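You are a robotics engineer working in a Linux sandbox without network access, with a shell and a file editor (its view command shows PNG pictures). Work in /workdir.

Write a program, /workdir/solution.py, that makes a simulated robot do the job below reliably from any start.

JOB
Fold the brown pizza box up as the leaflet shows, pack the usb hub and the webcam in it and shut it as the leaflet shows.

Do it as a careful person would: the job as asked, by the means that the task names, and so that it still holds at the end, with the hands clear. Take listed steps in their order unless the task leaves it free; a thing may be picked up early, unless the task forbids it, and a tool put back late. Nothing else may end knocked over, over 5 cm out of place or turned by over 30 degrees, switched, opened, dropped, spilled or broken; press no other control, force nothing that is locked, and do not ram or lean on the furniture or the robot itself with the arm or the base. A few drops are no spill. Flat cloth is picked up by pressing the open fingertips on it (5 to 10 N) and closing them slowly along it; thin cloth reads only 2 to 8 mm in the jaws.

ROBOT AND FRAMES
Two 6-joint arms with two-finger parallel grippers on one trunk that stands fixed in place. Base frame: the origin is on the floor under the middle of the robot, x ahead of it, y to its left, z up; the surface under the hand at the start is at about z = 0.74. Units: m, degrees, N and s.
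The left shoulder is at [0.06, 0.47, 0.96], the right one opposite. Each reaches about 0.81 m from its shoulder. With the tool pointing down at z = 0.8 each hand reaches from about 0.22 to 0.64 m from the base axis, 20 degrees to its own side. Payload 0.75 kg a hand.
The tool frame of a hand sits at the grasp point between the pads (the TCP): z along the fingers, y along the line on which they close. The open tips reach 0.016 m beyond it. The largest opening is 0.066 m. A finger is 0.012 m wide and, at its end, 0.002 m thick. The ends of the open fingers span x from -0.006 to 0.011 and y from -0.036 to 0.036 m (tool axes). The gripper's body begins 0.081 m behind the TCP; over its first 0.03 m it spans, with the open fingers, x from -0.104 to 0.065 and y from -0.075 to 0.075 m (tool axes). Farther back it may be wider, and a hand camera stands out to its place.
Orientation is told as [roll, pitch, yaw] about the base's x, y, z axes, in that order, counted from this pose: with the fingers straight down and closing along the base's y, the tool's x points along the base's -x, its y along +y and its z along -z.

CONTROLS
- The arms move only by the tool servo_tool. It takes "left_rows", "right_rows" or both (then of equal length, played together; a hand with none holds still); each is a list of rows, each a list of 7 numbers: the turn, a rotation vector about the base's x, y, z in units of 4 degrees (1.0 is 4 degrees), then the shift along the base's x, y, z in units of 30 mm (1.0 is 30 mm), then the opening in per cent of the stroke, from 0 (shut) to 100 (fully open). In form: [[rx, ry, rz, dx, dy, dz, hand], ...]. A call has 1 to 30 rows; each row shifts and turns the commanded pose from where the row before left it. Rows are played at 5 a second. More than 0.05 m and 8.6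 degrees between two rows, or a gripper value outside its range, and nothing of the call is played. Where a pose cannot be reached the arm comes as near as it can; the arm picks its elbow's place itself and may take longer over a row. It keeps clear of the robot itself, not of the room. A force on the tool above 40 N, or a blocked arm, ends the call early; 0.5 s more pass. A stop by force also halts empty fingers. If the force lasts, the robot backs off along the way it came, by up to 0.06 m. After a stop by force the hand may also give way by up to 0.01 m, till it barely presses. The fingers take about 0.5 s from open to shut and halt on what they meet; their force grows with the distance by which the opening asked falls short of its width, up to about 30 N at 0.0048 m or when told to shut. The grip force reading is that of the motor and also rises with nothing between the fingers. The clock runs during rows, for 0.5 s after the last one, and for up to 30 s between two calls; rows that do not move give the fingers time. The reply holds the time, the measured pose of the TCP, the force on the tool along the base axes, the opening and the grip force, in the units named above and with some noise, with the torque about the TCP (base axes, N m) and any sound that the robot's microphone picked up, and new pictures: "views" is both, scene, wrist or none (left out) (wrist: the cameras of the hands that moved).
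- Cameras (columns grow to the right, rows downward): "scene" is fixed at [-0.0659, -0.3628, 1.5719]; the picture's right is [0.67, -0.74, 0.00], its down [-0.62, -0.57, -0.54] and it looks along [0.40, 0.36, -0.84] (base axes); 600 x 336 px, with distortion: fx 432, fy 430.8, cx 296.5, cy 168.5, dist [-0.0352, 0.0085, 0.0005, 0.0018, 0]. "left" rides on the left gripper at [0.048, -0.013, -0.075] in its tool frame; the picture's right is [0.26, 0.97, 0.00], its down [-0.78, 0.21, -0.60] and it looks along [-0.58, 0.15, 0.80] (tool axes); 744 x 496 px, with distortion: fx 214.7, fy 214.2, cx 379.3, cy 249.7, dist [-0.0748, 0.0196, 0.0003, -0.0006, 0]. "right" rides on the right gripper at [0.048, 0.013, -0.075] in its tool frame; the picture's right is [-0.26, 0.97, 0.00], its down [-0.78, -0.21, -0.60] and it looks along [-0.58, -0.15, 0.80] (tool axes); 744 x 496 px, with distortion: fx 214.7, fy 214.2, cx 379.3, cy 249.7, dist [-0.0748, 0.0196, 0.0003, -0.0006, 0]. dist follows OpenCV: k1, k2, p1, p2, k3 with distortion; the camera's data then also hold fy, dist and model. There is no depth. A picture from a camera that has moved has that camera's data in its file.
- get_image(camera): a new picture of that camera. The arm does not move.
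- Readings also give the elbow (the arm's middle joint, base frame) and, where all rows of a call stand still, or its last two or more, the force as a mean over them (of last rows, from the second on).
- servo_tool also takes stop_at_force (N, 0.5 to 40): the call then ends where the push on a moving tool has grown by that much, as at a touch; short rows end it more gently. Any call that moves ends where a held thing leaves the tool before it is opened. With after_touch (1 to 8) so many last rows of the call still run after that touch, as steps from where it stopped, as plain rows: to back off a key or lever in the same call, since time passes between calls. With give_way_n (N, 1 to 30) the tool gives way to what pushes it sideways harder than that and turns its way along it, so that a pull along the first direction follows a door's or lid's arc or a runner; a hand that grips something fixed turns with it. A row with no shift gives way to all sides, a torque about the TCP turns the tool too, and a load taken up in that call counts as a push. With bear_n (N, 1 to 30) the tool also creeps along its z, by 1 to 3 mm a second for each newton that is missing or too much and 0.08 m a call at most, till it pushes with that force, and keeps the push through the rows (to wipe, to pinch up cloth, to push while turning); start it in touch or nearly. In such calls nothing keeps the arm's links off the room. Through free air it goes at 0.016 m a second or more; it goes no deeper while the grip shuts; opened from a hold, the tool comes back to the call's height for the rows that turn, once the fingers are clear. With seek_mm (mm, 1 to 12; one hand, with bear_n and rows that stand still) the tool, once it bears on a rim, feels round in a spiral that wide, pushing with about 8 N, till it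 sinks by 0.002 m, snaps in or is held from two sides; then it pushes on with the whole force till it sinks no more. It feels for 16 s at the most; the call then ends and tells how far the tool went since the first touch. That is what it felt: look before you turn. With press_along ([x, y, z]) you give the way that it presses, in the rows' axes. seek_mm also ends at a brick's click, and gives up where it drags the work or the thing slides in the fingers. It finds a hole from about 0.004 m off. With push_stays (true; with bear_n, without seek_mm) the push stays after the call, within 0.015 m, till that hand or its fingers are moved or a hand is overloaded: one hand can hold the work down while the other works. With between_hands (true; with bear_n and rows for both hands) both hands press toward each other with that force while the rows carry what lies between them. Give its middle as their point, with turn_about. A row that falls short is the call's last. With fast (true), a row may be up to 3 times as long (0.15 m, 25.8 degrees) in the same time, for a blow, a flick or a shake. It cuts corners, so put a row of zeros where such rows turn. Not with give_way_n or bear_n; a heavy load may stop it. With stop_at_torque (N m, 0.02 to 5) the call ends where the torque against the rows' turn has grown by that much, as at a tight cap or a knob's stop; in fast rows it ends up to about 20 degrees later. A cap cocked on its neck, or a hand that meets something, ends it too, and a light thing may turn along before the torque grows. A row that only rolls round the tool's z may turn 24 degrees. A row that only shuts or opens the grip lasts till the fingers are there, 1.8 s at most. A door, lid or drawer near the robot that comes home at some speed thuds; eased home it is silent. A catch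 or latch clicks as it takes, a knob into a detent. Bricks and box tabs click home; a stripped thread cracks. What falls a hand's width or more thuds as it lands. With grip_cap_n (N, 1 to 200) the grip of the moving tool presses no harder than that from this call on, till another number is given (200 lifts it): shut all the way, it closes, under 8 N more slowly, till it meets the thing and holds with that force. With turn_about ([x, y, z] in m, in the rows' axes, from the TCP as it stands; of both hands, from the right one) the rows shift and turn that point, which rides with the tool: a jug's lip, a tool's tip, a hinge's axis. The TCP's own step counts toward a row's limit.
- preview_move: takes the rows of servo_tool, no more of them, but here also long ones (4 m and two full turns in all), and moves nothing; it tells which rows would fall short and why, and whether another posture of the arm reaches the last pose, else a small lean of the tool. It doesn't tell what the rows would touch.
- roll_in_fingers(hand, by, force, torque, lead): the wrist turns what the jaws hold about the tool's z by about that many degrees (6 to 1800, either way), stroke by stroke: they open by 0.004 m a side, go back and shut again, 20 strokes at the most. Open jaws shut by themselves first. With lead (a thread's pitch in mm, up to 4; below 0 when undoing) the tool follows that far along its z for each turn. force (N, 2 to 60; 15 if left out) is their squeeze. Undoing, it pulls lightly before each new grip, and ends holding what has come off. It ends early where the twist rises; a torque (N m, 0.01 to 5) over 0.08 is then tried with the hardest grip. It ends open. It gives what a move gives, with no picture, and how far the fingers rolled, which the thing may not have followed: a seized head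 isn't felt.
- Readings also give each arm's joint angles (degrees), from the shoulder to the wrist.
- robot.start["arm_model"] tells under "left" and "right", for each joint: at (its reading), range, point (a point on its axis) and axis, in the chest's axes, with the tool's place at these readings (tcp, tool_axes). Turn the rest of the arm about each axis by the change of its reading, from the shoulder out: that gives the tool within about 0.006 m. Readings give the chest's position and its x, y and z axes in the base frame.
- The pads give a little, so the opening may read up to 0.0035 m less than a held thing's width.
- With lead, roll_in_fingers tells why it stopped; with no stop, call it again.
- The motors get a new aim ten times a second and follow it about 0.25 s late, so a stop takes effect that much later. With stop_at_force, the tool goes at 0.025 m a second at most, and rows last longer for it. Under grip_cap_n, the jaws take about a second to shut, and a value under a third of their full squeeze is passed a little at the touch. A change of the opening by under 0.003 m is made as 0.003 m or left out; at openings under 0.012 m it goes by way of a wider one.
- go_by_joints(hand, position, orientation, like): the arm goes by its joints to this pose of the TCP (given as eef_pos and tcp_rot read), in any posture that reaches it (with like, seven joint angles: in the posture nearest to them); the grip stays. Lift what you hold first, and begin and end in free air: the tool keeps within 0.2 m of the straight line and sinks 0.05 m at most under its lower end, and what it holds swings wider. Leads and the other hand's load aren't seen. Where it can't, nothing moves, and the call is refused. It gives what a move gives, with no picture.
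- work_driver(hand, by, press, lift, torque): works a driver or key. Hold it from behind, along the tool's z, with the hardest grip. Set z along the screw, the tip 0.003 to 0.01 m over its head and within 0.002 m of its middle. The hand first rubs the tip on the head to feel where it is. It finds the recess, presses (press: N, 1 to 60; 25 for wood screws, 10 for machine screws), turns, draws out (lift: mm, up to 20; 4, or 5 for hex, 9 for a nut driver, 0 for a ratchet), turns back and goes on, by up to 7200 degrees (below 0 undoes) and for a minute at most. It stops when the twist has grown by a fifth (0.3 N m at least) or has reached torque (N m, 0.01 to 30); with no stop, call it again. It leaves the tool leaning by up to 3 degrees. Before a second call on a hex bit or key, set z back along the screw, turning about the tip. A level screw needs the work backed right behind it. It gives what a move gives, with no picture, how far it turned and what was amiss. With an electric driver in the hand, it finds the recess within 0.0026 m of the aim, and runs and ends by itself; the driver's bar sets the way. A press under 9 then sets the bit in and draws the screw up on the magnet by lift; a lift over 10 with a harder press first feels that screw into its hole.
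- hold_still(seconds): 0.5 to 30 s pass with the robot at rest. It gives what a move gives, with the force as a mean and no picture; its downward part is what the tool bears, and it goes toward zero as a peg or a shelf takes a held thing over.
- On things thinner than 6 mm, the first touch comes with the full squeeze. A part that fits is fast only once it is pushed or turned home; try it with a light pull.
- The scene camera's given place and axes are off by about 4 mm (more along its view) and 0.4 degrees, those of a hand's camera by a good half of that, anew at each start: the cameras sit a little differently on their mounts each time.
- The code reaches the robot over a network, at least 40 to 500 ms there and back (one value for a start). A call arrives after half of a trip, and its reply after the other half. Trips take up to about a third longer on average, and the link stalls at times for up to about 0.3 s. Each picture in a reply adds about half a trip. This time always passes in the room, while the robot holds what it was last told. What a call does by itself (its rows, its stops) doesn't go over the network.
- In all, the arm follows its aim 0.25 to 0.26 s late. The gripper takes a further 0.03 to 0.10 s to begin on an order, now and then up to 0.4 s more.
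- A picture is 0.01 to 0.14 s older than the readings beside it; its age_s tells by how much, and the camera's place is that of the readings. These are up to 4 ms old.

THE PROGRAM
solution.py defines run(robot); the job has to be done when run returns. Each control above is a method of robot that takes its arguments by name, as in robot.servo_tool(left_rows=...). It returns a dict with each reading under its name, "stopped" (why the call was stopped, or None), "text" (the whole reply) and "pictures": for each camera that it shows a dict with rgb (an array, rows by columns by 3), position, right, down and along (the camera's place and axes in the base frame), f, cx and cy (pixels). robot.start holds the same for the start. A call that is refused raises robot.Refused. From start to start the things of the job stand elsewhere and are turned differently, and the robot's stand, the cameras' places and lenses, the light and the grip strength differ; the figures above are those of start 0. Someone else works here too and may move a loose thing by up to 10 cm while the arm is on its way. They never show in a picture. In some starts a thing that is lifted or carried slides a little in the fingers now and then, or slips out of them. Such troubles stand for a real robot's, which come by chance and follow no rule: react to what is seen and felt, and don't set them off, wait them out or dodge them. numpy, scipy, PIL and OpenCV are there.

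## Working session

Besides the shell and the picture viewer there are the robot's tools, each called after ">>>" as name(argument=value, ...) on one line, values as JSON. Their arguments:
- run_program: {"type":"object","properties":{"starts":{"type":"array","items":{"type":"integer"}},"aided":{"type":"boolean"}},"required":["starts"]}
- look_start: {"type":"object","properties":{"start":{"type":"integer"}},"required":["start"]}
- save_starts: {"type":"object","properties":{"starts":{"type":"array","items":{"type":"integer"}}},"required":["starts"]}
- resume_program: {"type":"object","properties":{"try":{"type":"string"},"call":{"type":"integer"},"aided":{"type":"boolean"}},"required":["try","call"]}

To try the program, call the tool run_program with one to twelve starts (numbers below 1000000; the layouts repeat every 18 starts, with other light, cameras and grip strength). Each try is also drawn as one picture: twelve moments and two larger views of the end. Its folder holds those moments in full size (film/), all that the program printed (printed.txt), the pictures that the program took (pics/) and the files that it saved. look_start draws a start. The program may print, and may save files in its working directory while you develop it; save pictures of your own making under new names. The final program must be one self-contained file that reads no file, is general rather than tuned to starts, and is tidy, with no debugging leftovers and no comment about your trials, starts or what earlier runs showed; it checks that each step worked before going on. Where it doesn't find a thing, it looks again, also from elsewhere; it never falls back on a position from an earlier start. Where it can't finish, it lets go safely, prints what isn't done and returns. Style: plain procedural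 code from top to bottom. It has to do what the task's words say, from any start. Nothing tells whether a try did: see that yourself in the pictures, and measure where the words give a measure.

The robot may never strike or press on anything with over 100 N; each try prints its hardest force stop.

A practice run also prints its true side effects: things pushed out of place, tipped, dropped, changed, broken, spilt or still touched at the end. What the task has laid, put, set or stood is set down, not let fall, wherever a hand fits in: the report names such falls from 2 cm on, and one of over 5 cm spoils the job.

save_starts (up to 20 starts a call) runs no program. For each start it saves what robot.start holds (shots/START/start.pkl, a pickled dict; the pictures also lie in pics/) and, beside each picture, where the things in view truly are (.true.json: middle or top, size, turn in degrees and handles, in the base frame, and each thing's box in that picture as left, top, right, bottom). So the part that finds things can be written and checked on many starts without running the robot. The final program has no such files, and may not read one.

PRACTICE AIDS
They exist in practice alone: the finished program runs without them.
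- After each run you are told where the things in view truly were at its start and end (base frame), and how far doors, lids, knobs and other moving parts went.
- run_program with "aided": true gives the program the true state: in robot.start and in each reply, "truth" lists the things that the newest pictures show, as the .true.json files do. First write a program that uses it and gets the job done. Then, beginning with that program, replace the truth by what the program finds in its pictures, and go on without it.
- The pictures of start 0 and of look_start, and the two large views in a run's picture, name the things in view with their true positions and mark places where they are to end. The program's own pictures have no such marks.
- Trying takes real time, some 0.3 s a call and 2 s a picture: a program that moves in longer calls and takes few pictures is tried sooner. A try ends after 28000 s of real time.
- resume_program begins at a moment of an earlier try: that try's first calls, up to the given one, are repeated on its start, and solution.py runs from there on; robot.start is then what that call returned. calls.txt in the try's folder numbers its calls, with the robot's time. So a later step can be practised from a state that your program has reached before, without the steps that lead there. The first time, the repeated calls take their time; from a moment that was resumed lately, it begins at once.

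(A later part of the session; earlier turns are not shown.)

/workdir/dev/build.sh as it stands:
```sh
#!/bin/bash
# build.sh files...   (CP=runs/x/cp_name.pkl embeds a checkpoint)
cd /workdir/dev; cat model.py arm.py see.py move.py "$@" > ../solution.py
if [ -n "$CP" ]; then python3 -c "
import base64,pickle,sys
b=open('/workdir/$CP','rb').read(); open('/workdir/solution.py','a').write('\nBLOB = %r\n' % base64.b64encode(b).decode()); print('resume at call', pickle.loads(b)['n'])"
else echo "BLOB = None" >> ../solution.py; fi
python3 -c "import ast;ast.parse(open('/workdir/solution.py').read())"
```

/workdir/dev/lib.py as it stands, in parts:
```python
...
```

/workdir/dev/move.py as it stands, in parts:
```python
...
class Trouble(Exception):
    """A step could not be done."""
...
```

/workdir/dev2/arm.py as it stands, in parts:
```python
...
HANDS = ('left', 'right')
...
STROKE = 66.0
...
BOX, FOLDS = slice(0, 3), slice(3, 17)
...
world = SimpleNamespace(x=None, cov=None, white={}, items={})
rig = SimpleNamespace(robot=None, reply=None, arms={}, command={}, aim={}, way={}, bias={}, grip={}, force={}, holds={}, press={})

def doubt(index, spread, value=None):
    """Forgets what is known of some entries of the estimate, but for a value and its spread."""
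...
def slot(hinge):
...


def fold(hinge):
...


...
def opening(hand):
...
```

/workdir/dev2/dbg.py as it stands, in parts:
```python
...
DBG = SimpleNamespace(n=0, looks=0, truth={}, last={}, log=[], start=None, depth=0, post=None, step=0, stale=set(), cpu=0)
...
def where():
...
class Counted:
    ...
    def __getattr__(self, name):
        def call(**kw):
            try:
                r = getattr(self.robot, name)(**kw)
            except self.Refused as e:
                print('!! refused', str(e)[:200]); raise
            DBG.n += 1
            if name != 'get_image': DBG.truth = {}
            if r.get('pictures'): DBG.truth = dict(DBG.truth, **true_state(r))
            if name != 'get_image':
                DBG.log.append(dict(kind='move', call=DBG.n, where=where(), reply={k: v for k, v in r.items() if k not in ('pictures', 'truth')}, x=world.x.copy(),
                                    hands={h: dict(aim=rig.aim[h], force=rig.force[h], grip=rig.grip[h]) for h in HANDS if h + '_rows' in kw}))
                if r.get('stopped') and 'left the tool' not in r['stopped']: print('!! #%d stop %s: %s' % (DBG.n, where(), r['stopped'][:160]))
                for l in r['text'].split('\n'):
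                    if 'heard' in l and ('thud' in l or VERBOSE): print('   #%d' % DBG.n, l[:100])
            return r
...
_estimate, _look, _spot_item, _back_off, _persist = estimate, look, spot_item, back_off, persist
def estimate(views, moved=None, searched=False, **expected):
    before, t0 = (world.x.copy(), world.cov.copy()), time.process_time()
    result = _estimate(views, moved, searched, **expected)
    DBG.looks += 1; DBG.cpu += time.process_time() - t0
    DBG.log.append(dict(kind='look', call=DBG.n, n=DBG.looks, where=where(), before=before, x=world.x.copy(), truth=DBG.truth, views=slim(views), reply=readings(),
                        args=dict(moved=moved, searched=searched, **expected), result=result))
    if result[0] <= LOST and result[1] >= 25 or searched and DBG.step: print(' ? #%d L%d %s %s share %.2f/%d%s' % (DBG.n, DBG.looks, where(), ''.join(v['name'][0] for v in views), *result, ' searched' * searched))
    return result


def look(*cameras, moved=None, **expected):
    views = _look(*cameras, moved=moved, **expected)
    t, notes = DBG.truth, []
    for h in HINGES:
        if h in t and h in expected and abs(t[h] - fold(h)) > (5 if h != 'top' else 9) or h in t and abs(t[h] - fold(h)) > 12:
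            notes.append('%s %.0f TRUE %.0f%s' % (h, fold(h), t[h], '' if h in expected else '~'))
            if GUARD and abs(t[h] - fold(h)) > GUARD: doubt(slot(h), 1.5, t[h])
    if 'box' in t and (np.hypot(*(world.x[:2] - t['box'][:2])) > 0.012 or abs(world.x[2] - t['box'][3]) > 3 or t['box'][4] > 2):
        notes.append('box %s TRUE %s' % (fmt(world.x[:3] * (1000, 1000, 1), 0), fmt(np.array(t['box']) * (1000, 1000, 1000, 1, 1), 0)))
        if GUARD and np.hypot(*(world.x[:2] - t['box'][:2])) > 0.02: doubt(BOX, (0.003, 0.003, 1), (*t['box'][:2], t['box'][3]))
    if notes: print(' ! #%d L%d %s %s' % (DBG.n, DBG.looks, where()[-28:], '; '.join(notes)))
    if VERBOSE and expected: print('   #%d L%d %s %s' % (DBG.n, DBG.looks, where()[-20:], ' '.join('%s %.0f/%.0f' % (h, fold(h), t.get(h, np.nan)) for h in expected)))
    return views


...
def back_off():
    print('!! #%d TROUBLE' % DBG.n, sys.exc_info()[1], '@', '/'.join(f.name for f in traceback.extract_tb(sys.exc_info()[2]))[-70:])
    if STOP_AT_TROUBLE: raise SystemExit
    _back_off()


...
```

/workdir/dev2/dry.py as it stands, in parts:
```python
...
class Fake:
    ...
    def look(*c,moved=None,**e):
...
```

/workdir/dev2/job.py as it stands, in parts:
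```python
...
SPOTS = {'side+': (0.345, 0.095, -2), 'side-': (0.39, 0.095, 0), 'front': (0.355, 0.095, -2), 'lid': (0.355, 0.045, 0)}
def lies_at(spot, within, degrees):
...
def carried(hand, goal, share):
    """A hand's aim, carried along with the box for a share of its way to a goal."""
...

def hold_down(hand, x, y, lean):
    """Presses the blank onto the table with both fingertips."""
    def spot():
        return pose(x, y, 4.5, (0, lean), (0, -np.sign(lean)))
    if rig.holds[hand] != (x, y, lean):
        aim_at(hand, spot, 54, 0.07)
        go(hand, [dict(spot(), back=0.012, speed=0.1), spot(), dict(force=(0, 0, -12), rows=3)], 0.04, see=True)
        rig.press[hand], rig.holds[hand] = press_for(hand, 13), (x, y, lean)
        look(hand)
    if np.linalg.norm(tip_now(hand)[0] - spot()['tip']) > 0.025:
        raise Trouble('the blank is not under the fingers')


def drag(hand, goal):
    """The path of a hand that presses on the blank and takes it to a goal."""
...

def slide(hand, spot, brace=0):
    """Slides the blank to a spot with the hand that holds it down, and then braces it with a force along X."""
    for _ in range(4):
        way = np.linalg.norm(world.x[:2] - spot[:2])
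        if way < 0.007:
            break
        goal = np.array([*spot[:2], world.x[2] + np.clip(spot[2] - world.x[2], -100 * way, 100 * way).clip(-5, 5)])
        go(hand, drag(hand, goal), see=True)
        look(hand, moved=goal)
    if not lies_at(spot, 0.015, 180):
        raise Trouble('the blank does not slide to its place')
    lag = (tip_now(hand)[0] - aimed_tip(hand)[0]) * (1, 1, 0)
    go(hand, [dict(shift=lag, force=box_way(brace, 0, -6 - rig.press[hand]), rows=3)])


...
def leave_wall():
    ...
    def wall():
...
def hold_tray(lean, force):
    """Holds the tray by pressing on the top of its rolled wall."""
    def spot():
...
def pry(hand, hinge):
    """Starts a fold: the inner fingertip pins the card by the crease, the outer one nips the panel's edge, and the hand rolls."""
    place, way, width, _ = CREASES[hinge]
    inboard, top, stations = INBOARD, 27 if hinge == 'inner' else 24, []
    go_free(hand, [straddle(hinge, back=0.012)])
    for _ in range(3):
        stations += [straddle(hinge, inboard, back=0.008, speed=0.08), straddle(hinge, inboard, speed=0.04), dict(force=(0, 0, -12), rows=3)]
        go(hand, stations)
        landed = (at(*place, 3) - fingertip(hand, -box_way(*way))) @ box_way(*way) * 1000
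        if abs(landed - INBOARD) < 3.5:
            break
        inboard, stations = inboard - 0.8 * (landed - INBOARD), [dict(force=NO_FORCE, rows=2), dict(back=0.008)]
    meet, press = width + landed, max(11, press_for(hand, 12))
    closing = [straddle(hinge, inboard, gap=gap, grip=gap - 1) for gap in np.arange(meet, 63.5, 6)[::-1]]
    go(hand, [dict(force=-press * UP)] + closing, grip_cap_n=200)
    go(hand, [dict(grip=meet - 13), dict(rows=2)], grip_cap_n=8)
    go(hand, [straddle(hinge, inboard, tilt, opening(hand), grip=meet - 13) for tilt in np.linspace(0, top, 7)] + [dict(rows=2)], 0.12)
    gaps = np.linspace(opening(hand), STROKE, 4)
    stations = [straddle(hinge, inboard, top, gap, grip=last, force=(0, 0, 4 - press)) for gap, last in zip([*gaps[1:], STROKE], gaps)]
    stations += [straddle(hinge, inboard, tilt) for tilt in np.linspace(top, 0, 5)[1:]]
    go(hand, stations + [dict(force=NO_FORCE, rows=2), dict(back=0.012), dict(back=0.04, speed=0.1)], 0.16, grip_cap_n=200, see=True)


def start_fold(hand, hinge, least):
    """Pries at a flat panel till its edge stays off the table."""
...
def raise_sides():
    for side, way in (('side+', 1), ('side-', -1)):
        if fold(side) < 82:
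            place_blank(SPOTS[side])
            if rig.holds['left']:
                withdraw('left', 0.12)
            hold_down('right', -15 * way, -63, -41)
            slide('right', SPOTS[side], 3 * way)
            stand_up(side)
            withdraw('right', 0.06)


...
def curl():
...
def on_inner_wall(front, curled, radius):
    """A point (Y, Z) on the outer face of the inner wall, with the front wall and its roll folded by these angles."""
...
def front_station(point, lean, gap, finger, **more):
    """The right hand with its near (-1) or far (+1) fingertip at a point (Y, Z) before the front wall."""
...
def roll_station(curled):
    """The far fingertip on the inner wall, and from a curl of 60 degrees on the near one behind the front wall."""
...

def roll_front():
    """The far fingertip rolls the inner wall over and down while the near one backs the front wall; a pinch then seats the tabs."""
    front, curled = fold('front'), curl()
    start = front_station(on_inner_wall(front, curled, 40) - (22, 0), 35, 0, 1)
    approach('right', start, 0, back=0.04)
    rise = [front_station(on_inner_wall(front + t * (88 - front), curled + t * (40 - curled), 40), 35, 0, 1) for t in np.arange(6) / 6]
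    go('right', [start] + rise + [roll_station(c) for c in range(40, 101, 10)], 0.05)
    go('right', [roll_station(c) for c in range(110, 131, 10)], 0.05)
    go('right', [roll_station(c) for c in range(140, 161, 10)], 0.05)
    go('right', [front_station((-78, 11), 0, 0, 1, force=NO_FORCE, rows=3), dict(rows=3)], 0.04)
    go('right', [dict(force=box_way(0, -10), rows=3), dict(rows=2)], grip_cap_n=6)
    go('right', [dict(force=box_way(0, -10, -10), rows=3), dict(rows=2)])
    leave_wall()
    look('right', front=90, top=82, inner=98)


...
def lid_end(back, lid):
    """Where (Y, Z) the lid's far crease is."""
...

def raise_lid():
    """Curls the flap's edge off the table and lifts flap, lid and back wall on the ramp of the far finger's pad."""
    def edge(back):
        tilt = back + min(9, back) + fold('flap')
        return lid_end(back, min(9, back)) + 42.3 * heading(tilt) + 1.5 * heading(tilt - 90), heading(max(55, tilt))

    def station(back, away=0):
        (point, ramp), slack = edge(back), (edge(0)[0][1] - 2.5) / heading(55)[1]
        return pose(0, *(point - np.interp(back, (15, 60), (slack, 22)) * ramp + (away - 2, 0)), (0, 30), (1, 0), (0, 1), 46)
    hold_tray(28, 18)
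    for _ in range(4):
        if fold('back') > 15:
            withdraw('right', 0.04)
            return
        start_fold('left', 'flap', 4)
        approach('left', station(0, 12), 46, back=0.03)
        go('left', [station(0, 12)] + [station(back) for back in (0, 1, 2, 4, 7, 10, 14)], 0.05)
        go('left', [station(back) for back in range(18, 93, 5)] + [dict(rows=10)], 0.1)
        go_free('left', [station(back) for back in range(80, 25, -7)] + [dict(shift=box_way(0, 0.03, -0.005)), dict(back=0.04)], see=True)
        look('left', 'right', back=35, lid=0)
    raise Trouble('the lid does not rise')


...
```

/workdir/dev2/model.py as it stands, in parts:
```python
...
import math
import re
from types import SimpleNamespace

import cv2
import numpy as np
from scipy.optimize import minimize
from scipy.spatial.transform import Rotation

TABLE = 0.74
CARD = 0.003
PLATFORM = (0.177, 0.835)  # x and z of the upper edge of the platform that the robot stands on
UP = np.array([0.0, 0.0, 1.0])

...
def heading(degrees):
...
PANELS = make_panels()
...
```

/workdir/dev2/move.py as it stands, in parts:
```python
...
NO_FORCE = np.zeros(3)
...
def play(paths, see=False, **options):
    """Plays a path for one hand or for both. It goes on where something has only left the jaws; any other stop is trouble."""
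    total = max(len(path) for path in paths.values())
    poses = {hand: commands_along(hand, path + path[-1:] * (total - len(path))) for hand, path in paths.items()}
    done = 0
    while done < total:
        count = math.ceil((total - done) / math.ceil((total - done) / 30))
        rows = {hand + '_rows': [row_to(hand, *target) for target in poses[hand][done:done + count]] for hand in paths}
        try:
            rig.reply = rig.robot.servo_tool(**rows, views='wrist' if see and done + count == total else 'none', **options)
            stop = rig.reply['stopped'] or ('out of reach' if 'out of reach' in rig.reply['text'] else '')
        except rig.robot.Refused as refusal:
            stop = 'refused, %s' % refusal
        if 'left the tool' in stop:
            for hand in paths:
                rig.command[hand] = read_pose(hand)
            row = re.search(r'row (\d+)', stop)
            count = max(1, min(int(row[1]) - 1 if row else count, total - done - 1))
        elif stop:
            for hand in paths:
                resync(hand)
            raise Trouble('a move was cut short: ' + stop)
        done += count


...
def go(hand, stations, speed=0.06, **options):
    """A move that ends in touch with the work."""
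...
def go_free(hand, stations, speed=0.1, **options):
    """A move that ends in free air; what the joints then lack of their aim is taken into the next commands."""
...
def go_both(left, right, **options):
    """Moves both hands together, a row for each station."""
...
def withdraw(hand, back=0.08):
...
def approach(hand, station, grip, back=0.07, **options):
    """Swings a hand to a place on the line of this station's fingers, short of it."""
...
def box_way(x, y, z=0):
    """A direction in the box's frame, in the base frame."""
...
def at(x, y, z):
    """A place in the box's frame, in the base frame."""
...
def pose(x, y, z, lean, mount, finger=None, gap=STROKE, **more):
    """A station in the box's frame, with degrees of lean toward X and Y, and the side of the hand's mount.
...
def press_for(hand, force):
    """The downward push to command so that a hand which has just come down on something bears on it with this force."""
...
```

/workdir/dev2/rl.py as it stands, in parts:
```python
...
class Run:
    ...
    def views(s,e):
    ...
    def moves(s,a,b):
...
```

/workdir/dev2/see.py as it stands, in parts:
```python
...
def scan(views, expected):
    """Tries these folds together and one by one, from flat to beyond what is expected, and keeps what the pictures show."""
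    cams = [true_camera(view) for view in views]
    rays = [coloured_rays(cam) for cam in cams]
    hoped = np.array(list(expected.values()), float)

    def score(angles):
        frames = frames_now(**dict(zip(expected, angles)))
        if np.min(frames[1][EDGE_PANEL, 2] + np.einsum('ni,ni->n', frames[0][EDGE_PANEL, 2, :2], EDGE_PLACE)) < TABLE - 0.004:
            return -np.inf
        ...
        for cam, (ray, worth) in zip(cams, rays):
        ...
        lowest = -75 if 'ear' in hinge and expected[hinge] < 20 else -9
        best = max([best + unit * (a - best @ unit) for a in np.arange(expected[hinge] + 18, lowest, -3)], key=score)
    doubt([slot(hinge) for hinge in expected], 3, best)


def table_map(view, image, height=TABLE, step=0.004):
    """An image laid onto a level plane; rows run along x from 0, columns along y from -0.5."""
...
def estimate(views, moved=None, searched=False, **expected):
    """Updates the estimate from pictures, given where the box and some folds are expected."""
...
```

```bash
cd /workdir/dev2; cat ../runs/067_start7/printed.txt | cut -c1-200; python3 - <<'E'
import sys; sys.path.insert(0,'.')
from rl import *
R=Run('067_start7'); c=[e['call'] for e in R.log if 'place_blank' in e['where']]; R.moves(c[0],c[-1])
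R=Run('067_start9'); c=[e['call'] for e in R.log if 'place_blank' in e['where']]; R.moves(c[0],c[-1])
E
```

```text
0 survey #0-4 
1 make_room #4-28 
!! #35 stop raise_sides/place_blank: stopped in row 4 (left hand): the force on the tool passed its limit at 40 N (the readings are from after the stop); the commanded pose is now the measured one
!! #35 TROUBLE a move was cut short: stopped in row 4 (left hand): the force on the tool passed its limit at 40 N (the readings are from after the stop); the commanded pose is now the measured one @ p
cpu 2 of 14
#29 ank/hold_down/aim_at 80 l tip(43 184 78) off(-2 2 5) rot(-0.4 1.0 -0.5) F(2 -6 -3)/(0 0 0) w54.0 
   L9 l 0.75/134 box(309 146 29)(310 145 29 0) 
#30 lace_blank/hold_down 83 l tip(42 173 4) off(-3 3 -1) rot(-0.1 0.4 0.5) F(-1 11 32)/(0 0 -12) w53.6 
   L10 l 0.84/101 box(310 145 29)(311 144 29 0) 
#31 es/place_blank/slide 86 l tip(66 105 4) off(-1 -0 -1) rot(-0.2 0.2 1.0) F(-4 12 23)/(2 -5 -5) w53.4 
   L11 l 0.83/102 box(349 93 25)(351 92 25 0) 
#32 es/place_blank/slide 89 l tip(43 173 4) off(0 -1 -1) rot(-0.2 -0.0 0.5) F(-2 7 29)/(0 0 -11) w53.6 
#33 ank/hold_down/aim_at 94 r tip(-2 -96 62) off(-2 -4 -6) rot(-0.0 2.2 0.3) F(-12 -5 1)/(0 0 0) w54.2 
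   L12 r 0.93/138 box(349 94 25)(352 91 25 0) 
#34 lace_blank/hold_down 96 r tip(-0 -64 5) off(-0 -1 1) rot(-0.2 -0.1 0.1) F(-1 -1 20)/(0 0 -12) w53.8 
   L13 r 0.67/117 box(350 93 25)(352 91 25 0) 
#35 se_sides/place_blank 99 l tip(46 173 5) off(-68 32 -0) rot(0.1 0.6 26.3) F(1 -1 6)/(5 -2 -5) w53.6 r tip(-1 -64 9) off(31 -13 5) rot(-0.5 -1.1 25.3) F(-11 -5 3)/(0 0 -14) w54.2 stopped in row 4 (left hand): the force on the tool passed i
#7 ank/hold_down/aim_at 16 l tip(42 182 75) off(-3 -1 2) rot(0.1 1.6 -0.4) F(6 -5 -3)/(0 0 0) w54.0 
   L5 l 0.82/126 box(428 121 15)(425 123 15 0) 
#8 lace_blank/hold_down 19 l tip(43 172 6) off(-2 2 1) rot(0.0 0.0 -0.2) F(-7 6 22)/(0 0 -12) w53.6 
   L6 l 0.81/102 box(429 120 15)(425 123 15 0) 
#9 es/place_blank/slide 23 l tip(-34 164 5) off(-5 1 2) rot(-0.1 0.1 -0.6) F(9 -2 8)/(-5 -1 -12) w54.4 
   L7 l 0.77/106 box(364 94 15)(366 95 15 0) 
#10 es/place_blank/slide 25 l tip(19 181 5) off(-5 2 2) rot(0.0 -0.1 -0.7) F(8 -5 9)/(-5 2 -12) w54.4 
   L8 l 0.77/105 box(348 96 14)(350 98 14 0) 
#11 es/place_blank/slide 27 l tip(28 176 5) off(-1 1 2) rot(-0.2 -0.2 -0.5) F(8 -6 9)/(0 0 -18) w54.0 
#12 ank/hold_down/aim_at 31 r tip(-3 -96 64) off(-3 -4 -4) rot(-0.2 2.2 0.0) F(-7 -6 2)/(0 0 0) w54.0 
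   L9 r 0.76/143 box(348 97 14)(349 98 14 0) 
#13 lace_blank/hold_down 34 r tip(-1 -64 5) off(-1 -0 0) rot(0.2 -0.2 0.1) F(-1 -2 18)/(0 0 -12) w54.4 
   L10 r 0.60/120 box(348 95 14)(349 99 14 0) 
#14 se_sides/place_blank 37 l tip(73 165 5) off(-2 3 1) rot(0.6 0.1 -0.0) F(-13 7 24)/(5 -2 -12) w52.4 r tip(-8 -72 4) off(11 -13 0) rot(0.4 -0.7 -1.4) F(11 6 11)/(0 0 -15) w53.2 
   L11 lr 0.64/202 box(355 93 4)(358 95 4 0) 
#15 se_sides/place_blank 40 l tip(42 177 5) off(-2 4 2) rot(0.7 0.6 0.3) F(-14 6 24)/(4 -1 -12) w52.4 r tip(-10 -71 5) off(23 -18 0) rot(0.4 -0.8 -1.7) F(10 3 12)/(0 0 -15) w53.2 
   L12 lr 0.65/197 box(353 93 1)(357 95 1 0) 
#16 se_sides/place_blank 42 l tip(35 181 5) off(-4 5 2) rot(0.9 0.6 0.3) F(-10 5 26)/(1 0 -12) w52.8 r tip(-7 -72 5) off(33 -22 0) rot(0.1 -0.7 -2.8) F(10 -2 14)/(0 0 -15) w52.8 
   L13 lr 0.70/195 box(352 93 1)(357 95 1 0) 
```

```bash
cd /workdir/dev2; cp -r /workdir/dev2 /workdir/bak_dev2_a; python3 - <<'E'
import re
def sub(f,a,b,n=1):
    s=open(f).read(); assert s.count(a)>=1,(f,a); assert n==0 or s.count(a)==n,(f,a,s.count(a)); open(f,'w').write(s.replace(a,b))
def body(f,name,new):
    s=open(f).read(); m=re.search(r'^def %s\(.*?(?=^\S|\Z)'%name, s[0:], re.S|re.M) 
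    i=s.index('def %s('%name); m=re.search(r'\n\n\n(?=\S)',s[i:]); j=i+m.start() if m else len(s)
    open(f,'w').write(s[:i]+new.strip('\n')+s[j:])
open('ed.py','w').write('''import re
def sub(f,a,b,n=1):
    s=open(f).read(); assert s.count(a)>=1,(f,a); assert n==0 or s.count(a)==n,(f,a,s.count(a)); open(f,'w').write(s.replace(a,b))
def body(f,name,new):
    s=open(f).read(); i=s.index('\\ndef %s('%name)+1; m=re.search(r'\\n\\n\\n(?=\\S)',s[i:]); j=i+m.start() if m else len(s)-1
    open(f,'w').write(s[:i]+new.strip('\\n')+s[j:])
''')
from ed import *
sub('job.py','def hold_down(hand, x, y, lean):','def hold_down(hand, x, y, lean, force=13):')
sub('job.py','press_for(hand, 13), (x, y, lean)','press_for(hand, force), (x, y, lean)')
sub('job.py','''def slide(hand, spot, brace=0):
    """Slides the blank to a spot with the hand that holds it down, and then braces it with a force along X."""''','''def slide(hand, spot, brace=(0, 0, -6)):
    """Slides the blank to a spot with the hand that holds it down, and then braces it with this further force."""''')
sub('job.py','force=box_way(brace, 0, -6 - rig.press[hand]), rows=3','force=box_way(*brace) - rig.press[hand] * UP, rows=3')
sub('job.py',"slide('right', SPOTS[side], 3 * way)","slide('right', SPOTS[side], (3 * way, 0, -6))")
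body('job.py','place_blank','''
def turned(spot, change):
    """A spot after a turn about the place where the right hand holds the blank down."""
    return np.array([*(spot[:2] + 0.063 * (heading(spot[2] + change + 90) - heading(spot[2] + 90))), spot[2] + change])


def place_blank(spot):
    """Slides the blank near a spot with the left hand on its lid, and swings it round the right hand's fingertips."""
    if lies_at(spot, 0.07, 6):
        return
    hold_down('left', 45 * (at(0, 170, 0)[0] < 0.33 or world.x[2] > 8), 170, 4, 11)
    slide('left', np.r_[turned(spot, world.x[2] - spot[2])[:2], spot[2]], NO_FORCE)
    if lies_at(spot, 0.06, 5):
        return
    hold_down('right', 0, -63, -25, 6)
    for _ in range(9):
        goal = turned(world.x[BOX], np.clip(spot[2] - world.x[2], -8, 8))
        left = drag('left', goal)
        right = [dict(axes=carried('right', goal, t)['axes'], force=-rig.press['right'] * UP) for t in np.linspace(0, 1, len(left))]
        go_both(left, right, see=True)
        look(*HANDS, moved=goal)
        if lies_at(spot, 0.06, 3):
            return
    raise Trouble('the blank does not turn to its place')
''')
sub('job.py','''    go(hand, stations + [dict(force=NO_FORCE, rows=2), dict(back=0.012), dict(back=0.04, speed=0.1)], 0.16, grip_cap_n=200, see=True)''',
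'''    aside = box_way(*way) * (-0.04 if 'side' in hinge else 0.065)
    stations += [dict(force=NO_FORCE, rows=2), dict(back=0.012), dict(back=0.04, speed=0.1), dict(shift=aside)]
    go(hand, stations, 0.16, grip_cap_n=200, see=True)''')
body('job.py','roll_front','''
def seat_tabs():
    """Pinches the rolled wall and draws its inner layer down till the tabs click into their slots."""
    go('right', [front_station((-78, 11), 0, 0, 1, force=NO_FORCE, rows=3), dict(rows=3)], 0.04)
    for down in (10, 15, 20):
        if opening('right') > 11:
            go('right', [dict(force=5 * UP, rows=3), dict(rows=3)], grip_cap_n=200)
        go('right', [dict(force=box_way(0, -10), rows=3), dict(rows=2)], grip_cap_n=6)
        go('right', [dict(force=box_way(0, -10, -down), rows=3), dict(rows=2)])
        if rig.clicked:
            return


def roll_front():
    """The far fingertip rolls the inner wall over and down while the near one backs the front wall."""
    front, curled = fold('front'), curl()
    if curled > 55:
        path = [dict(roll_station(80), shift=box_way(0, -0.032, -0.004), grip=STROKE)] + [roll_station(c) for c in (80, 90, 100)]
    else:
        path = [front_station(on_inner_wall(front, curled, 40) - (22, 0), 35, 0, 1)]
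        path += [front_station(on_inner_wall(front + t * (88 - front), curled + t * (40 - curled), 40), 35, 0, 1) for t in np.arange(6) / 6]
        path += [roll_station(c) for c in range(40, 101, 10)]
    approach('right', path[0], path[0]['grip'], back=0.04)
    go('right', path, 0.05)
    go('right', [roll_station(c) for c in range(110, 131, 10)], 0.05)
    go('right', [roll_station(c) for c in range(140, 161, 10)], 0.05)
    seat_tabs()
    leave_wall()
    look('right', front=90, top=82, inner=98)
    if rig.clicked:
        doubt([slot('front'), slot('top'), slot('inner')], 1, (90, 81, 98))
''')
body('job.py','raise_lid','''
def flap_edge(back, lid):
    tilt = back + lid + fold('flap')
    return lid_end(back, lid) + 42.3 * heading(tilt) + 1.5 * heading(tilt - 90)


def ramp_station(back, lid, slack, away=0):
    """The left hand's far fingertip under the flap, so many mm in from its edge."""
    point = flap_edge(back, lid) - slack * heading(max(55, back + lid + fold('flap')))
    return pose(0, *(point + (away - 2, 0)), (0, 30), (1, 0), (0, 1), 46)


def lift_lid():
    """Lifts flap, lid and back wall on the ramp of a finger's pad; till the finger fits well under the flap, only part of the way.

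    The fingertip draws outward as it lifts, for an inward rub would bend the lid's crease instead of the back wall's."""
    back, lid = max(fold('back'), 0), max(fold('lid'), 0)
    slack = min((flap_edge(back, lid)[1] - 2.5) / heading(55)[1], 25)
    most, last = (min(92, 96 - lid), slack - 7) if slack > 16 else (40, slack + 6)
    angles = np.r_[back + np.array([0, 1, 2, 4, 7, 10]), np.arange(most, back + 12, -5)[::-1]]
    path = [ramp_station(b, lid + min(b - back, 6 if slack > 16 else 9), np.interp(b, (back + 12, most), (slack, last))) for b in angles]
    start = ramp_station(back, lid, slack, 12)
    approach('left', start, 46, back=0.03)
    go('left', [start] + path[:7], 0.05)
    go('left', path[7:] + [dict(rows=10 if slack > 16 else 3)], 0.1)
    home = [station for station, b in zip(path, angles) if b > 0.3 * most][::-2]
    go_free('left', home + [dict(shift=box_way(0, 0.03, -0.005)), dict(back=0.04)], see=True)
    look('left', 'right', back=0.55 * most - 15, lid=max(lid, 4))


def raise_lid():
    hold_tray(28, 18)
    for _ in range(7):
        if fold('back') > 18:
            withdraw('right', 0.04)
            return
        if flap_edge(fold('back'), fold('lid'))[1] < 12:
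            start_fold('left', 'flap', 4)
        lift_lid()
    raise Trouble('the lid does not rise')
''')
sub('move.py','''            stop = rig.reply['stopped'] or''','''            rig.clicked = rig.clicked or 'click' in rig.reply['text']
            stop = rig.reply['stopped'] or''')
sub('arm.py','holds={}, press={})','holds={}, press={},\n                      clicked=False)')
sub('see.py','''        best = max([best + unit * (a - best @ unit) for a in np.arange(expected[hinge] + 18, lowest, -3)], key=score)
''','''        best = max([best + unit * (a - best @ unit) for a in np.arange(expected[hinge] + 18, lowest, -3)], key=score)
        if PANELS[hinge][0] in expected and 'ear' not in hinge:
            trade = 1.25 * unit - np.eye(len(hoped))[list(expected).index(PANELS[hinge][0])]
            best = max([best + a * trade for a in range(-21, 22, 3)], key=score)
''')
E
cat dry.py | head -40; python3 - <<'E'
import sys; sys.path.insert(0,'/workdir/dev2')
from rl import *
import time
for name in ('067_start5','067_start3','066_start0'):
    R=Run(name)
    for e in R.log:
        if e['kind']=='look' and 'back' in e['args'] and not e['args']['searched']:
            vs=R.views(e); t0=time.time(); r=lib._estimate(vs,**e['args']) if hasattr(lib,'_estimate') else estimate(vs,**e['args'])
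            print(name,e['n'],e['where'][-18:],' '.join('%s %.0f>%.0f/%.0f'%(h,e['x'][slot(h)],fold(h),e['truth'].get(h,np.nan)) for h in ('back','lid')),'%.2f %.1fs'%(r[0],time.time()-t0))
E
```

```text
"""kinematic smoke test: python3 dry.py starts..."""
import sys; sys.path.insert(0,'/workdir/dev2')
import lib; from lib import *
import traceback
from scipy.spatial import cKDTree
def where(): return '/'.join(f.name for f in traceback.extract_stack() if f.filename in('job.py','items.py','move.py') and f.name not in('run','persist','play','go','go_free','go_both'))[-60:]
def cloud(h,q,g):
    p,R,_=true_tool(h,q); pts=[]
    for part in hand_parts(g):
        pts.append(np.concatenate([part+t*(part[:,None]-part) for t in (0,.25,.5)]).reshape(-1,3))
    return p+np.unique(np.concatenate(pts).round(3),axis=0)@R.T
class Fake:
    class Refused(Exception): pass
    def __init__(s,d,T):
        s.start=d; s.r={k:v for k,v in d.items() if k!='pictures'}; s.n=s.pics=s.rows=0; s.T=T; s.worst={}; s.q={}; s.width=None
    def note(s,k,v):
        if k not in s.worst or v<s.worst[k][0]: s.worst[k]=(v,where())
    def servo_tool(s,views='none',**kw):
        s.n+=1; s.pics+=views!='none'
        for h in HANDS:
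            if h not in s.q: s.q[h]=read_joints(h)
        n=max(len(kw.get(h+'_rows',[])) for h in HANDS); s.rows+=n; assert 0<n<=30
        for i in range(n):
            for h in HANDS:
                if h+'_rows' not in kw: continue
                row=np.array(kw[h+'_rows'][i]); p,R=forward(h,s.q[h])[:2]
                s.q[h],miss=inverse(h,p+row[3:6]*.03,from_rotvec(np.radians(row[:3]*4))@R,s.q[h]); s.note('miss',-miss*1000)
                s.r[h+'_gripper_width']=max(row[6]*.00066,s.width if h=='right' and s.width else 0)
                s.note(h[0]+'q4',np.degrees(s.q[h][4]))
                if h=='left': s.note('lq1',np.degrees(s.q[h][1]))
            if i%3==0 or i==n-1:
                c={h:cloud(h,s.q[h],s.r[h+'_gripper_width']*1000) for h in HANDS}
                s.note('hands',cKDTree(c['left']).query(c['right'])[0].min()*1000)
                a=np.r_[c['left'],c['right']]
                s.note('platf',np.max(a[:,::2]-PLATFORM,axis=1).min()*1000)
                s.note('leaf',(.505+.727*(a[:,2]-TABLE)-a[:,0]+(a[:,2]>TABLE+.27)).min()*1000); s.note('zmin',(a[:,2].min()-TABLE)*1000)
        for h in HANDS:
            p,R=forward(h,s.q[h])[:2]; s.r[h+'_eef_pos']=p; s.r[h+'_tcp_rot']=Rotation.from_matrix(R@np.diag([-1.,1,-1])).as_euler('xyz',degrees=True)
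            s.r[h+'_joint angles']=np.insert(np.degrees(s.q[h]),2,0); s.r[h+'_contact_force']=[0,0,20]
        if kw.get('grip_cap_n')==200: s.width=None
067_start5 63 raise_lid back 11>1/0 lid 2>16/16 0.84 7.3s
067_start3 60 raise_lid back 35>35/35 lid 1>1/-0 0.85 6.4s
067_start3 71 d_lid/let_lid_back back 46>46/46 lid 31>31/30 0.66 7.9s
067_start3 73 nd_flap/pinch_over back 46>46/46 lid 30>30/30 0.83 2.4s
067_start3 74 nd_flap/pinch_over back 47>50/47 lid 27>22/29 0.73 5.1s
067_start3 77 nd_flap/pinch_over back 46>46/47 lid 30>30/29 0.81 2.2s
067_start3 78 nd_flap/pinch_over back 44>44/43 lid 27>27/30 0.82 5.0s
067_start3 81 nd_flap/pinch_over back 44>44/43 lid 28>28/29 0.78 2.1s
067_start3 82 nd_flap/pinch_over back 45>45/46 lid 27>27/25 0.85 4.3s
067_start3 85 nd_flap/pinch_over back 46>46/46 lid 25>25/25 0.79 3.1s
067_start3 86 nd_flap/pinch_over back 30>30/28 lid 28>27/29 0.82 6.2s
067_start3 91 shut_lid back 86>86/88 lid 90>90/92 0.95 6.5s
066_start0 54 raise_lid back 37>37/35 lid -0>-0/1 0.88 3.7s
066_start0 65 d_lid/let_lid_back back 48>48/46 lid 31>31/33 0.57 5.3s
066_start0 67 nd_flap/pinch_over back 49>49/46 lid 30>30/33 0.95 2.4s
066_start0 68 nd_flap/pinch_over back 47>48/46 lid 23>22/27 0.71 5.2s
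066_start0 71 nd_flap/pinch_over back 48>48/46 lid 26>26/27 0.80 2.4s
066_start0 72 nd_flap/pinch_over back 40>38/38 lid 29>31/32 0.80 4.8s
066_start0 75 nd_flap/pinch_over back 39>39/38 lid 31>31/32 0.81 1.6s
066_start0 76 nd_flap/pinch_over back 22>21/24 lid 33>34/nan 0.82 3.1s
066_start0 81 shut_lid back 85>85/88 lid 90>90/92 0.93 4.3s
```

```bash
cd /workdir/dev2; sed -n 40,80p dry.py; (python3 dry.py 7 2 > /tmp/d1.txt 2>&1 &) ; python3 dry.py 5 11 2>&1 | cut -c1-400; sleep 3; cut -c1-400 /tmp/d1.txt
```

```text
        if kw.get('grip_cap_n')==200: s.width=None
        if kw.get('grip_cap_n') in(15,20): s.width=.03; s.r['right_gripper_width']=.03
        return dict(s.r,stopped=None,text='')
    def hold_still(s,seconds): s.rows+=5*seconds; s.n+=1; return dict(s.r,stopped=None,text='')
def one(s):
    d=pickle.load(open(f'/workdir/shots/{s}/start.pkl','rb')); T=truth(s); b=T['brown pizza box']; G=vars(lib)
    keep=dict(G); fake=Fake(d,T); items={n:np.array([*T[n]['centre'][:2],T[n]['yaw']]) for n in ITEMS}; out=[]
    def look(*c,moved=None,**e):
        if moved is not None: world.x[BOX]=moved
        for h,a in e.items(): world.x[slot(h)]=a
        return [None]
    def let_go():
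        tip,R=tip_now('right'); items[min(items,key=lambda n:n!=G['_name'])]=np.array([*tip[:2],np.degrees(np.arctan2(R[1,0],R[0,0]))]); keep['let_go']()
    def bring(name,goal,there):
        G['_name']=name; out.append('%s->%s'%(name[0],fmt(goal()*(1000,1000,1),0))); keep['bring'](name,goal,there)
    def back_off():
        out.append('\n   TROUBLE %s @%s'%(sys.exc_info()[1],'/'.join(f.name for f in traceback.extract_tb(sys.exc_info()[2])))); raise SystemExit
    def free_spot(name):
        return np.array([.3 if name=='webcam' else .45,-.2,0])
    G.update(look=look,views_of=lambda*c:[None],seat_camera=lambda v:0,estimate=lambda*a,**k:(1,100),find_box=lambda*a:(1,(*b['centre'][:2],b['yaw'])),
             spot_item=lambda v,n:items[n].copy(),let_go=let_go,bring=bring,back_off=back_off,free_spot=free_spot,print=lambda*a:0,STIFFNESS=STIFFNESS*1e6,FRICTION=FRICTION*0)
    G['STEPS']=STEPS[:int(os.environ.get('N',99))]
    try: run(fake)
    except SystemExit: pass
    except Exception: out.append(traceback.format_exc()[-700:])
    G.update(keep)
    o='%d calls %d pics %d time %d %s'%(s,fake.n,fake.pics,fake.rows/5+fake.n*.6,' '.join(out))
    lim=dict(miss=-2,lq4=12,rq4=12,lq1=-29,hands=9,platf=8,zmin=-6); lim['leaf']=10
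    return o+''.join('\n   %s %.0f %s'%(k,*v) for k,v in fake.worst.items() if v[0]<lim[k] and not (k=='leaf' and 'pick' in v[1]) or len(sys.argv)==2)
from multiprocessing import Pool
print('\n'.join(Pool(2).map(one,map(int,sys.argv[1:]))))
5 calls 207 pics 78 time 587 w->(300 -200 0) u->(450 -200 0) u->(382 42 90) w->(328 42 90)
   leaf -15 raise_sides/place_blank/hold_down
11 calls 191 pics 70 time 558 u->(382 42 90) w->(328 42 90)
7 calls 209 pics 80 time 594 u->(450 -200 0) w->(300 -200 0) u->(382 42 90) w->(328 42 90)
2 calls 209 pics 80 time 587 u->(450 -200 0) w->(300 -200 0) u->(382 42 90) w->(328 42 90)
```

```bash
cd /workdir/dev2; python3 - <<'E'
from ed import *
sub('dbg.py',"""            notes.append('%s %.0f TRUE %.0f%s' % (h, fold(h), t[h], '' if h in expected else '~'))
""","""            if abs(DBG.last.get(h, 0) - (t[h] - fold(h))) > 8 and not ('ear' in h and t[h] < 0): notes.append('%s %.0f T%.0f%s' % (h, fold(h), t[h], '' if h in expected else '~'))
            DBG.last[h] = t[h] - fold(h)
""")
sub('dbg.py',"""    if 'box' in t and (np""","""        elif h in t: DBG.last[h] = 0
    if 'box' in t and (np""")
sub('dbg.py',"print(' ! #%d L%d %s %s' % (DBG.n, DBG.looks, where()[-28:]","print(' ! #%d L%d %s %s' % (DBG.n, DBG.looks, where().split('/')[-1]")
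sub('dbg.py',"DBG.looks, where(), ''.join(v['name'][0]","DBG.looks, where()[-16:], ''.join(v['name'][0]")
sub('dbg.py',"print('!! #%d stop %s: %s' % (DBG.n, where(), r['stopped'][:160]))","pass")
sub('dbg.py',"print('!! #%d TROUBLE' % DBG.n, sys.exc_info()[1], '@',","print('!! #%d TROUBLE' % DBG.n, str(sys.exc_info()[1])[:100], '@',")
E
./build.sh 'GUARD=0; STOP_AT_TROUBLE=False'
```

```text
(no output)
```

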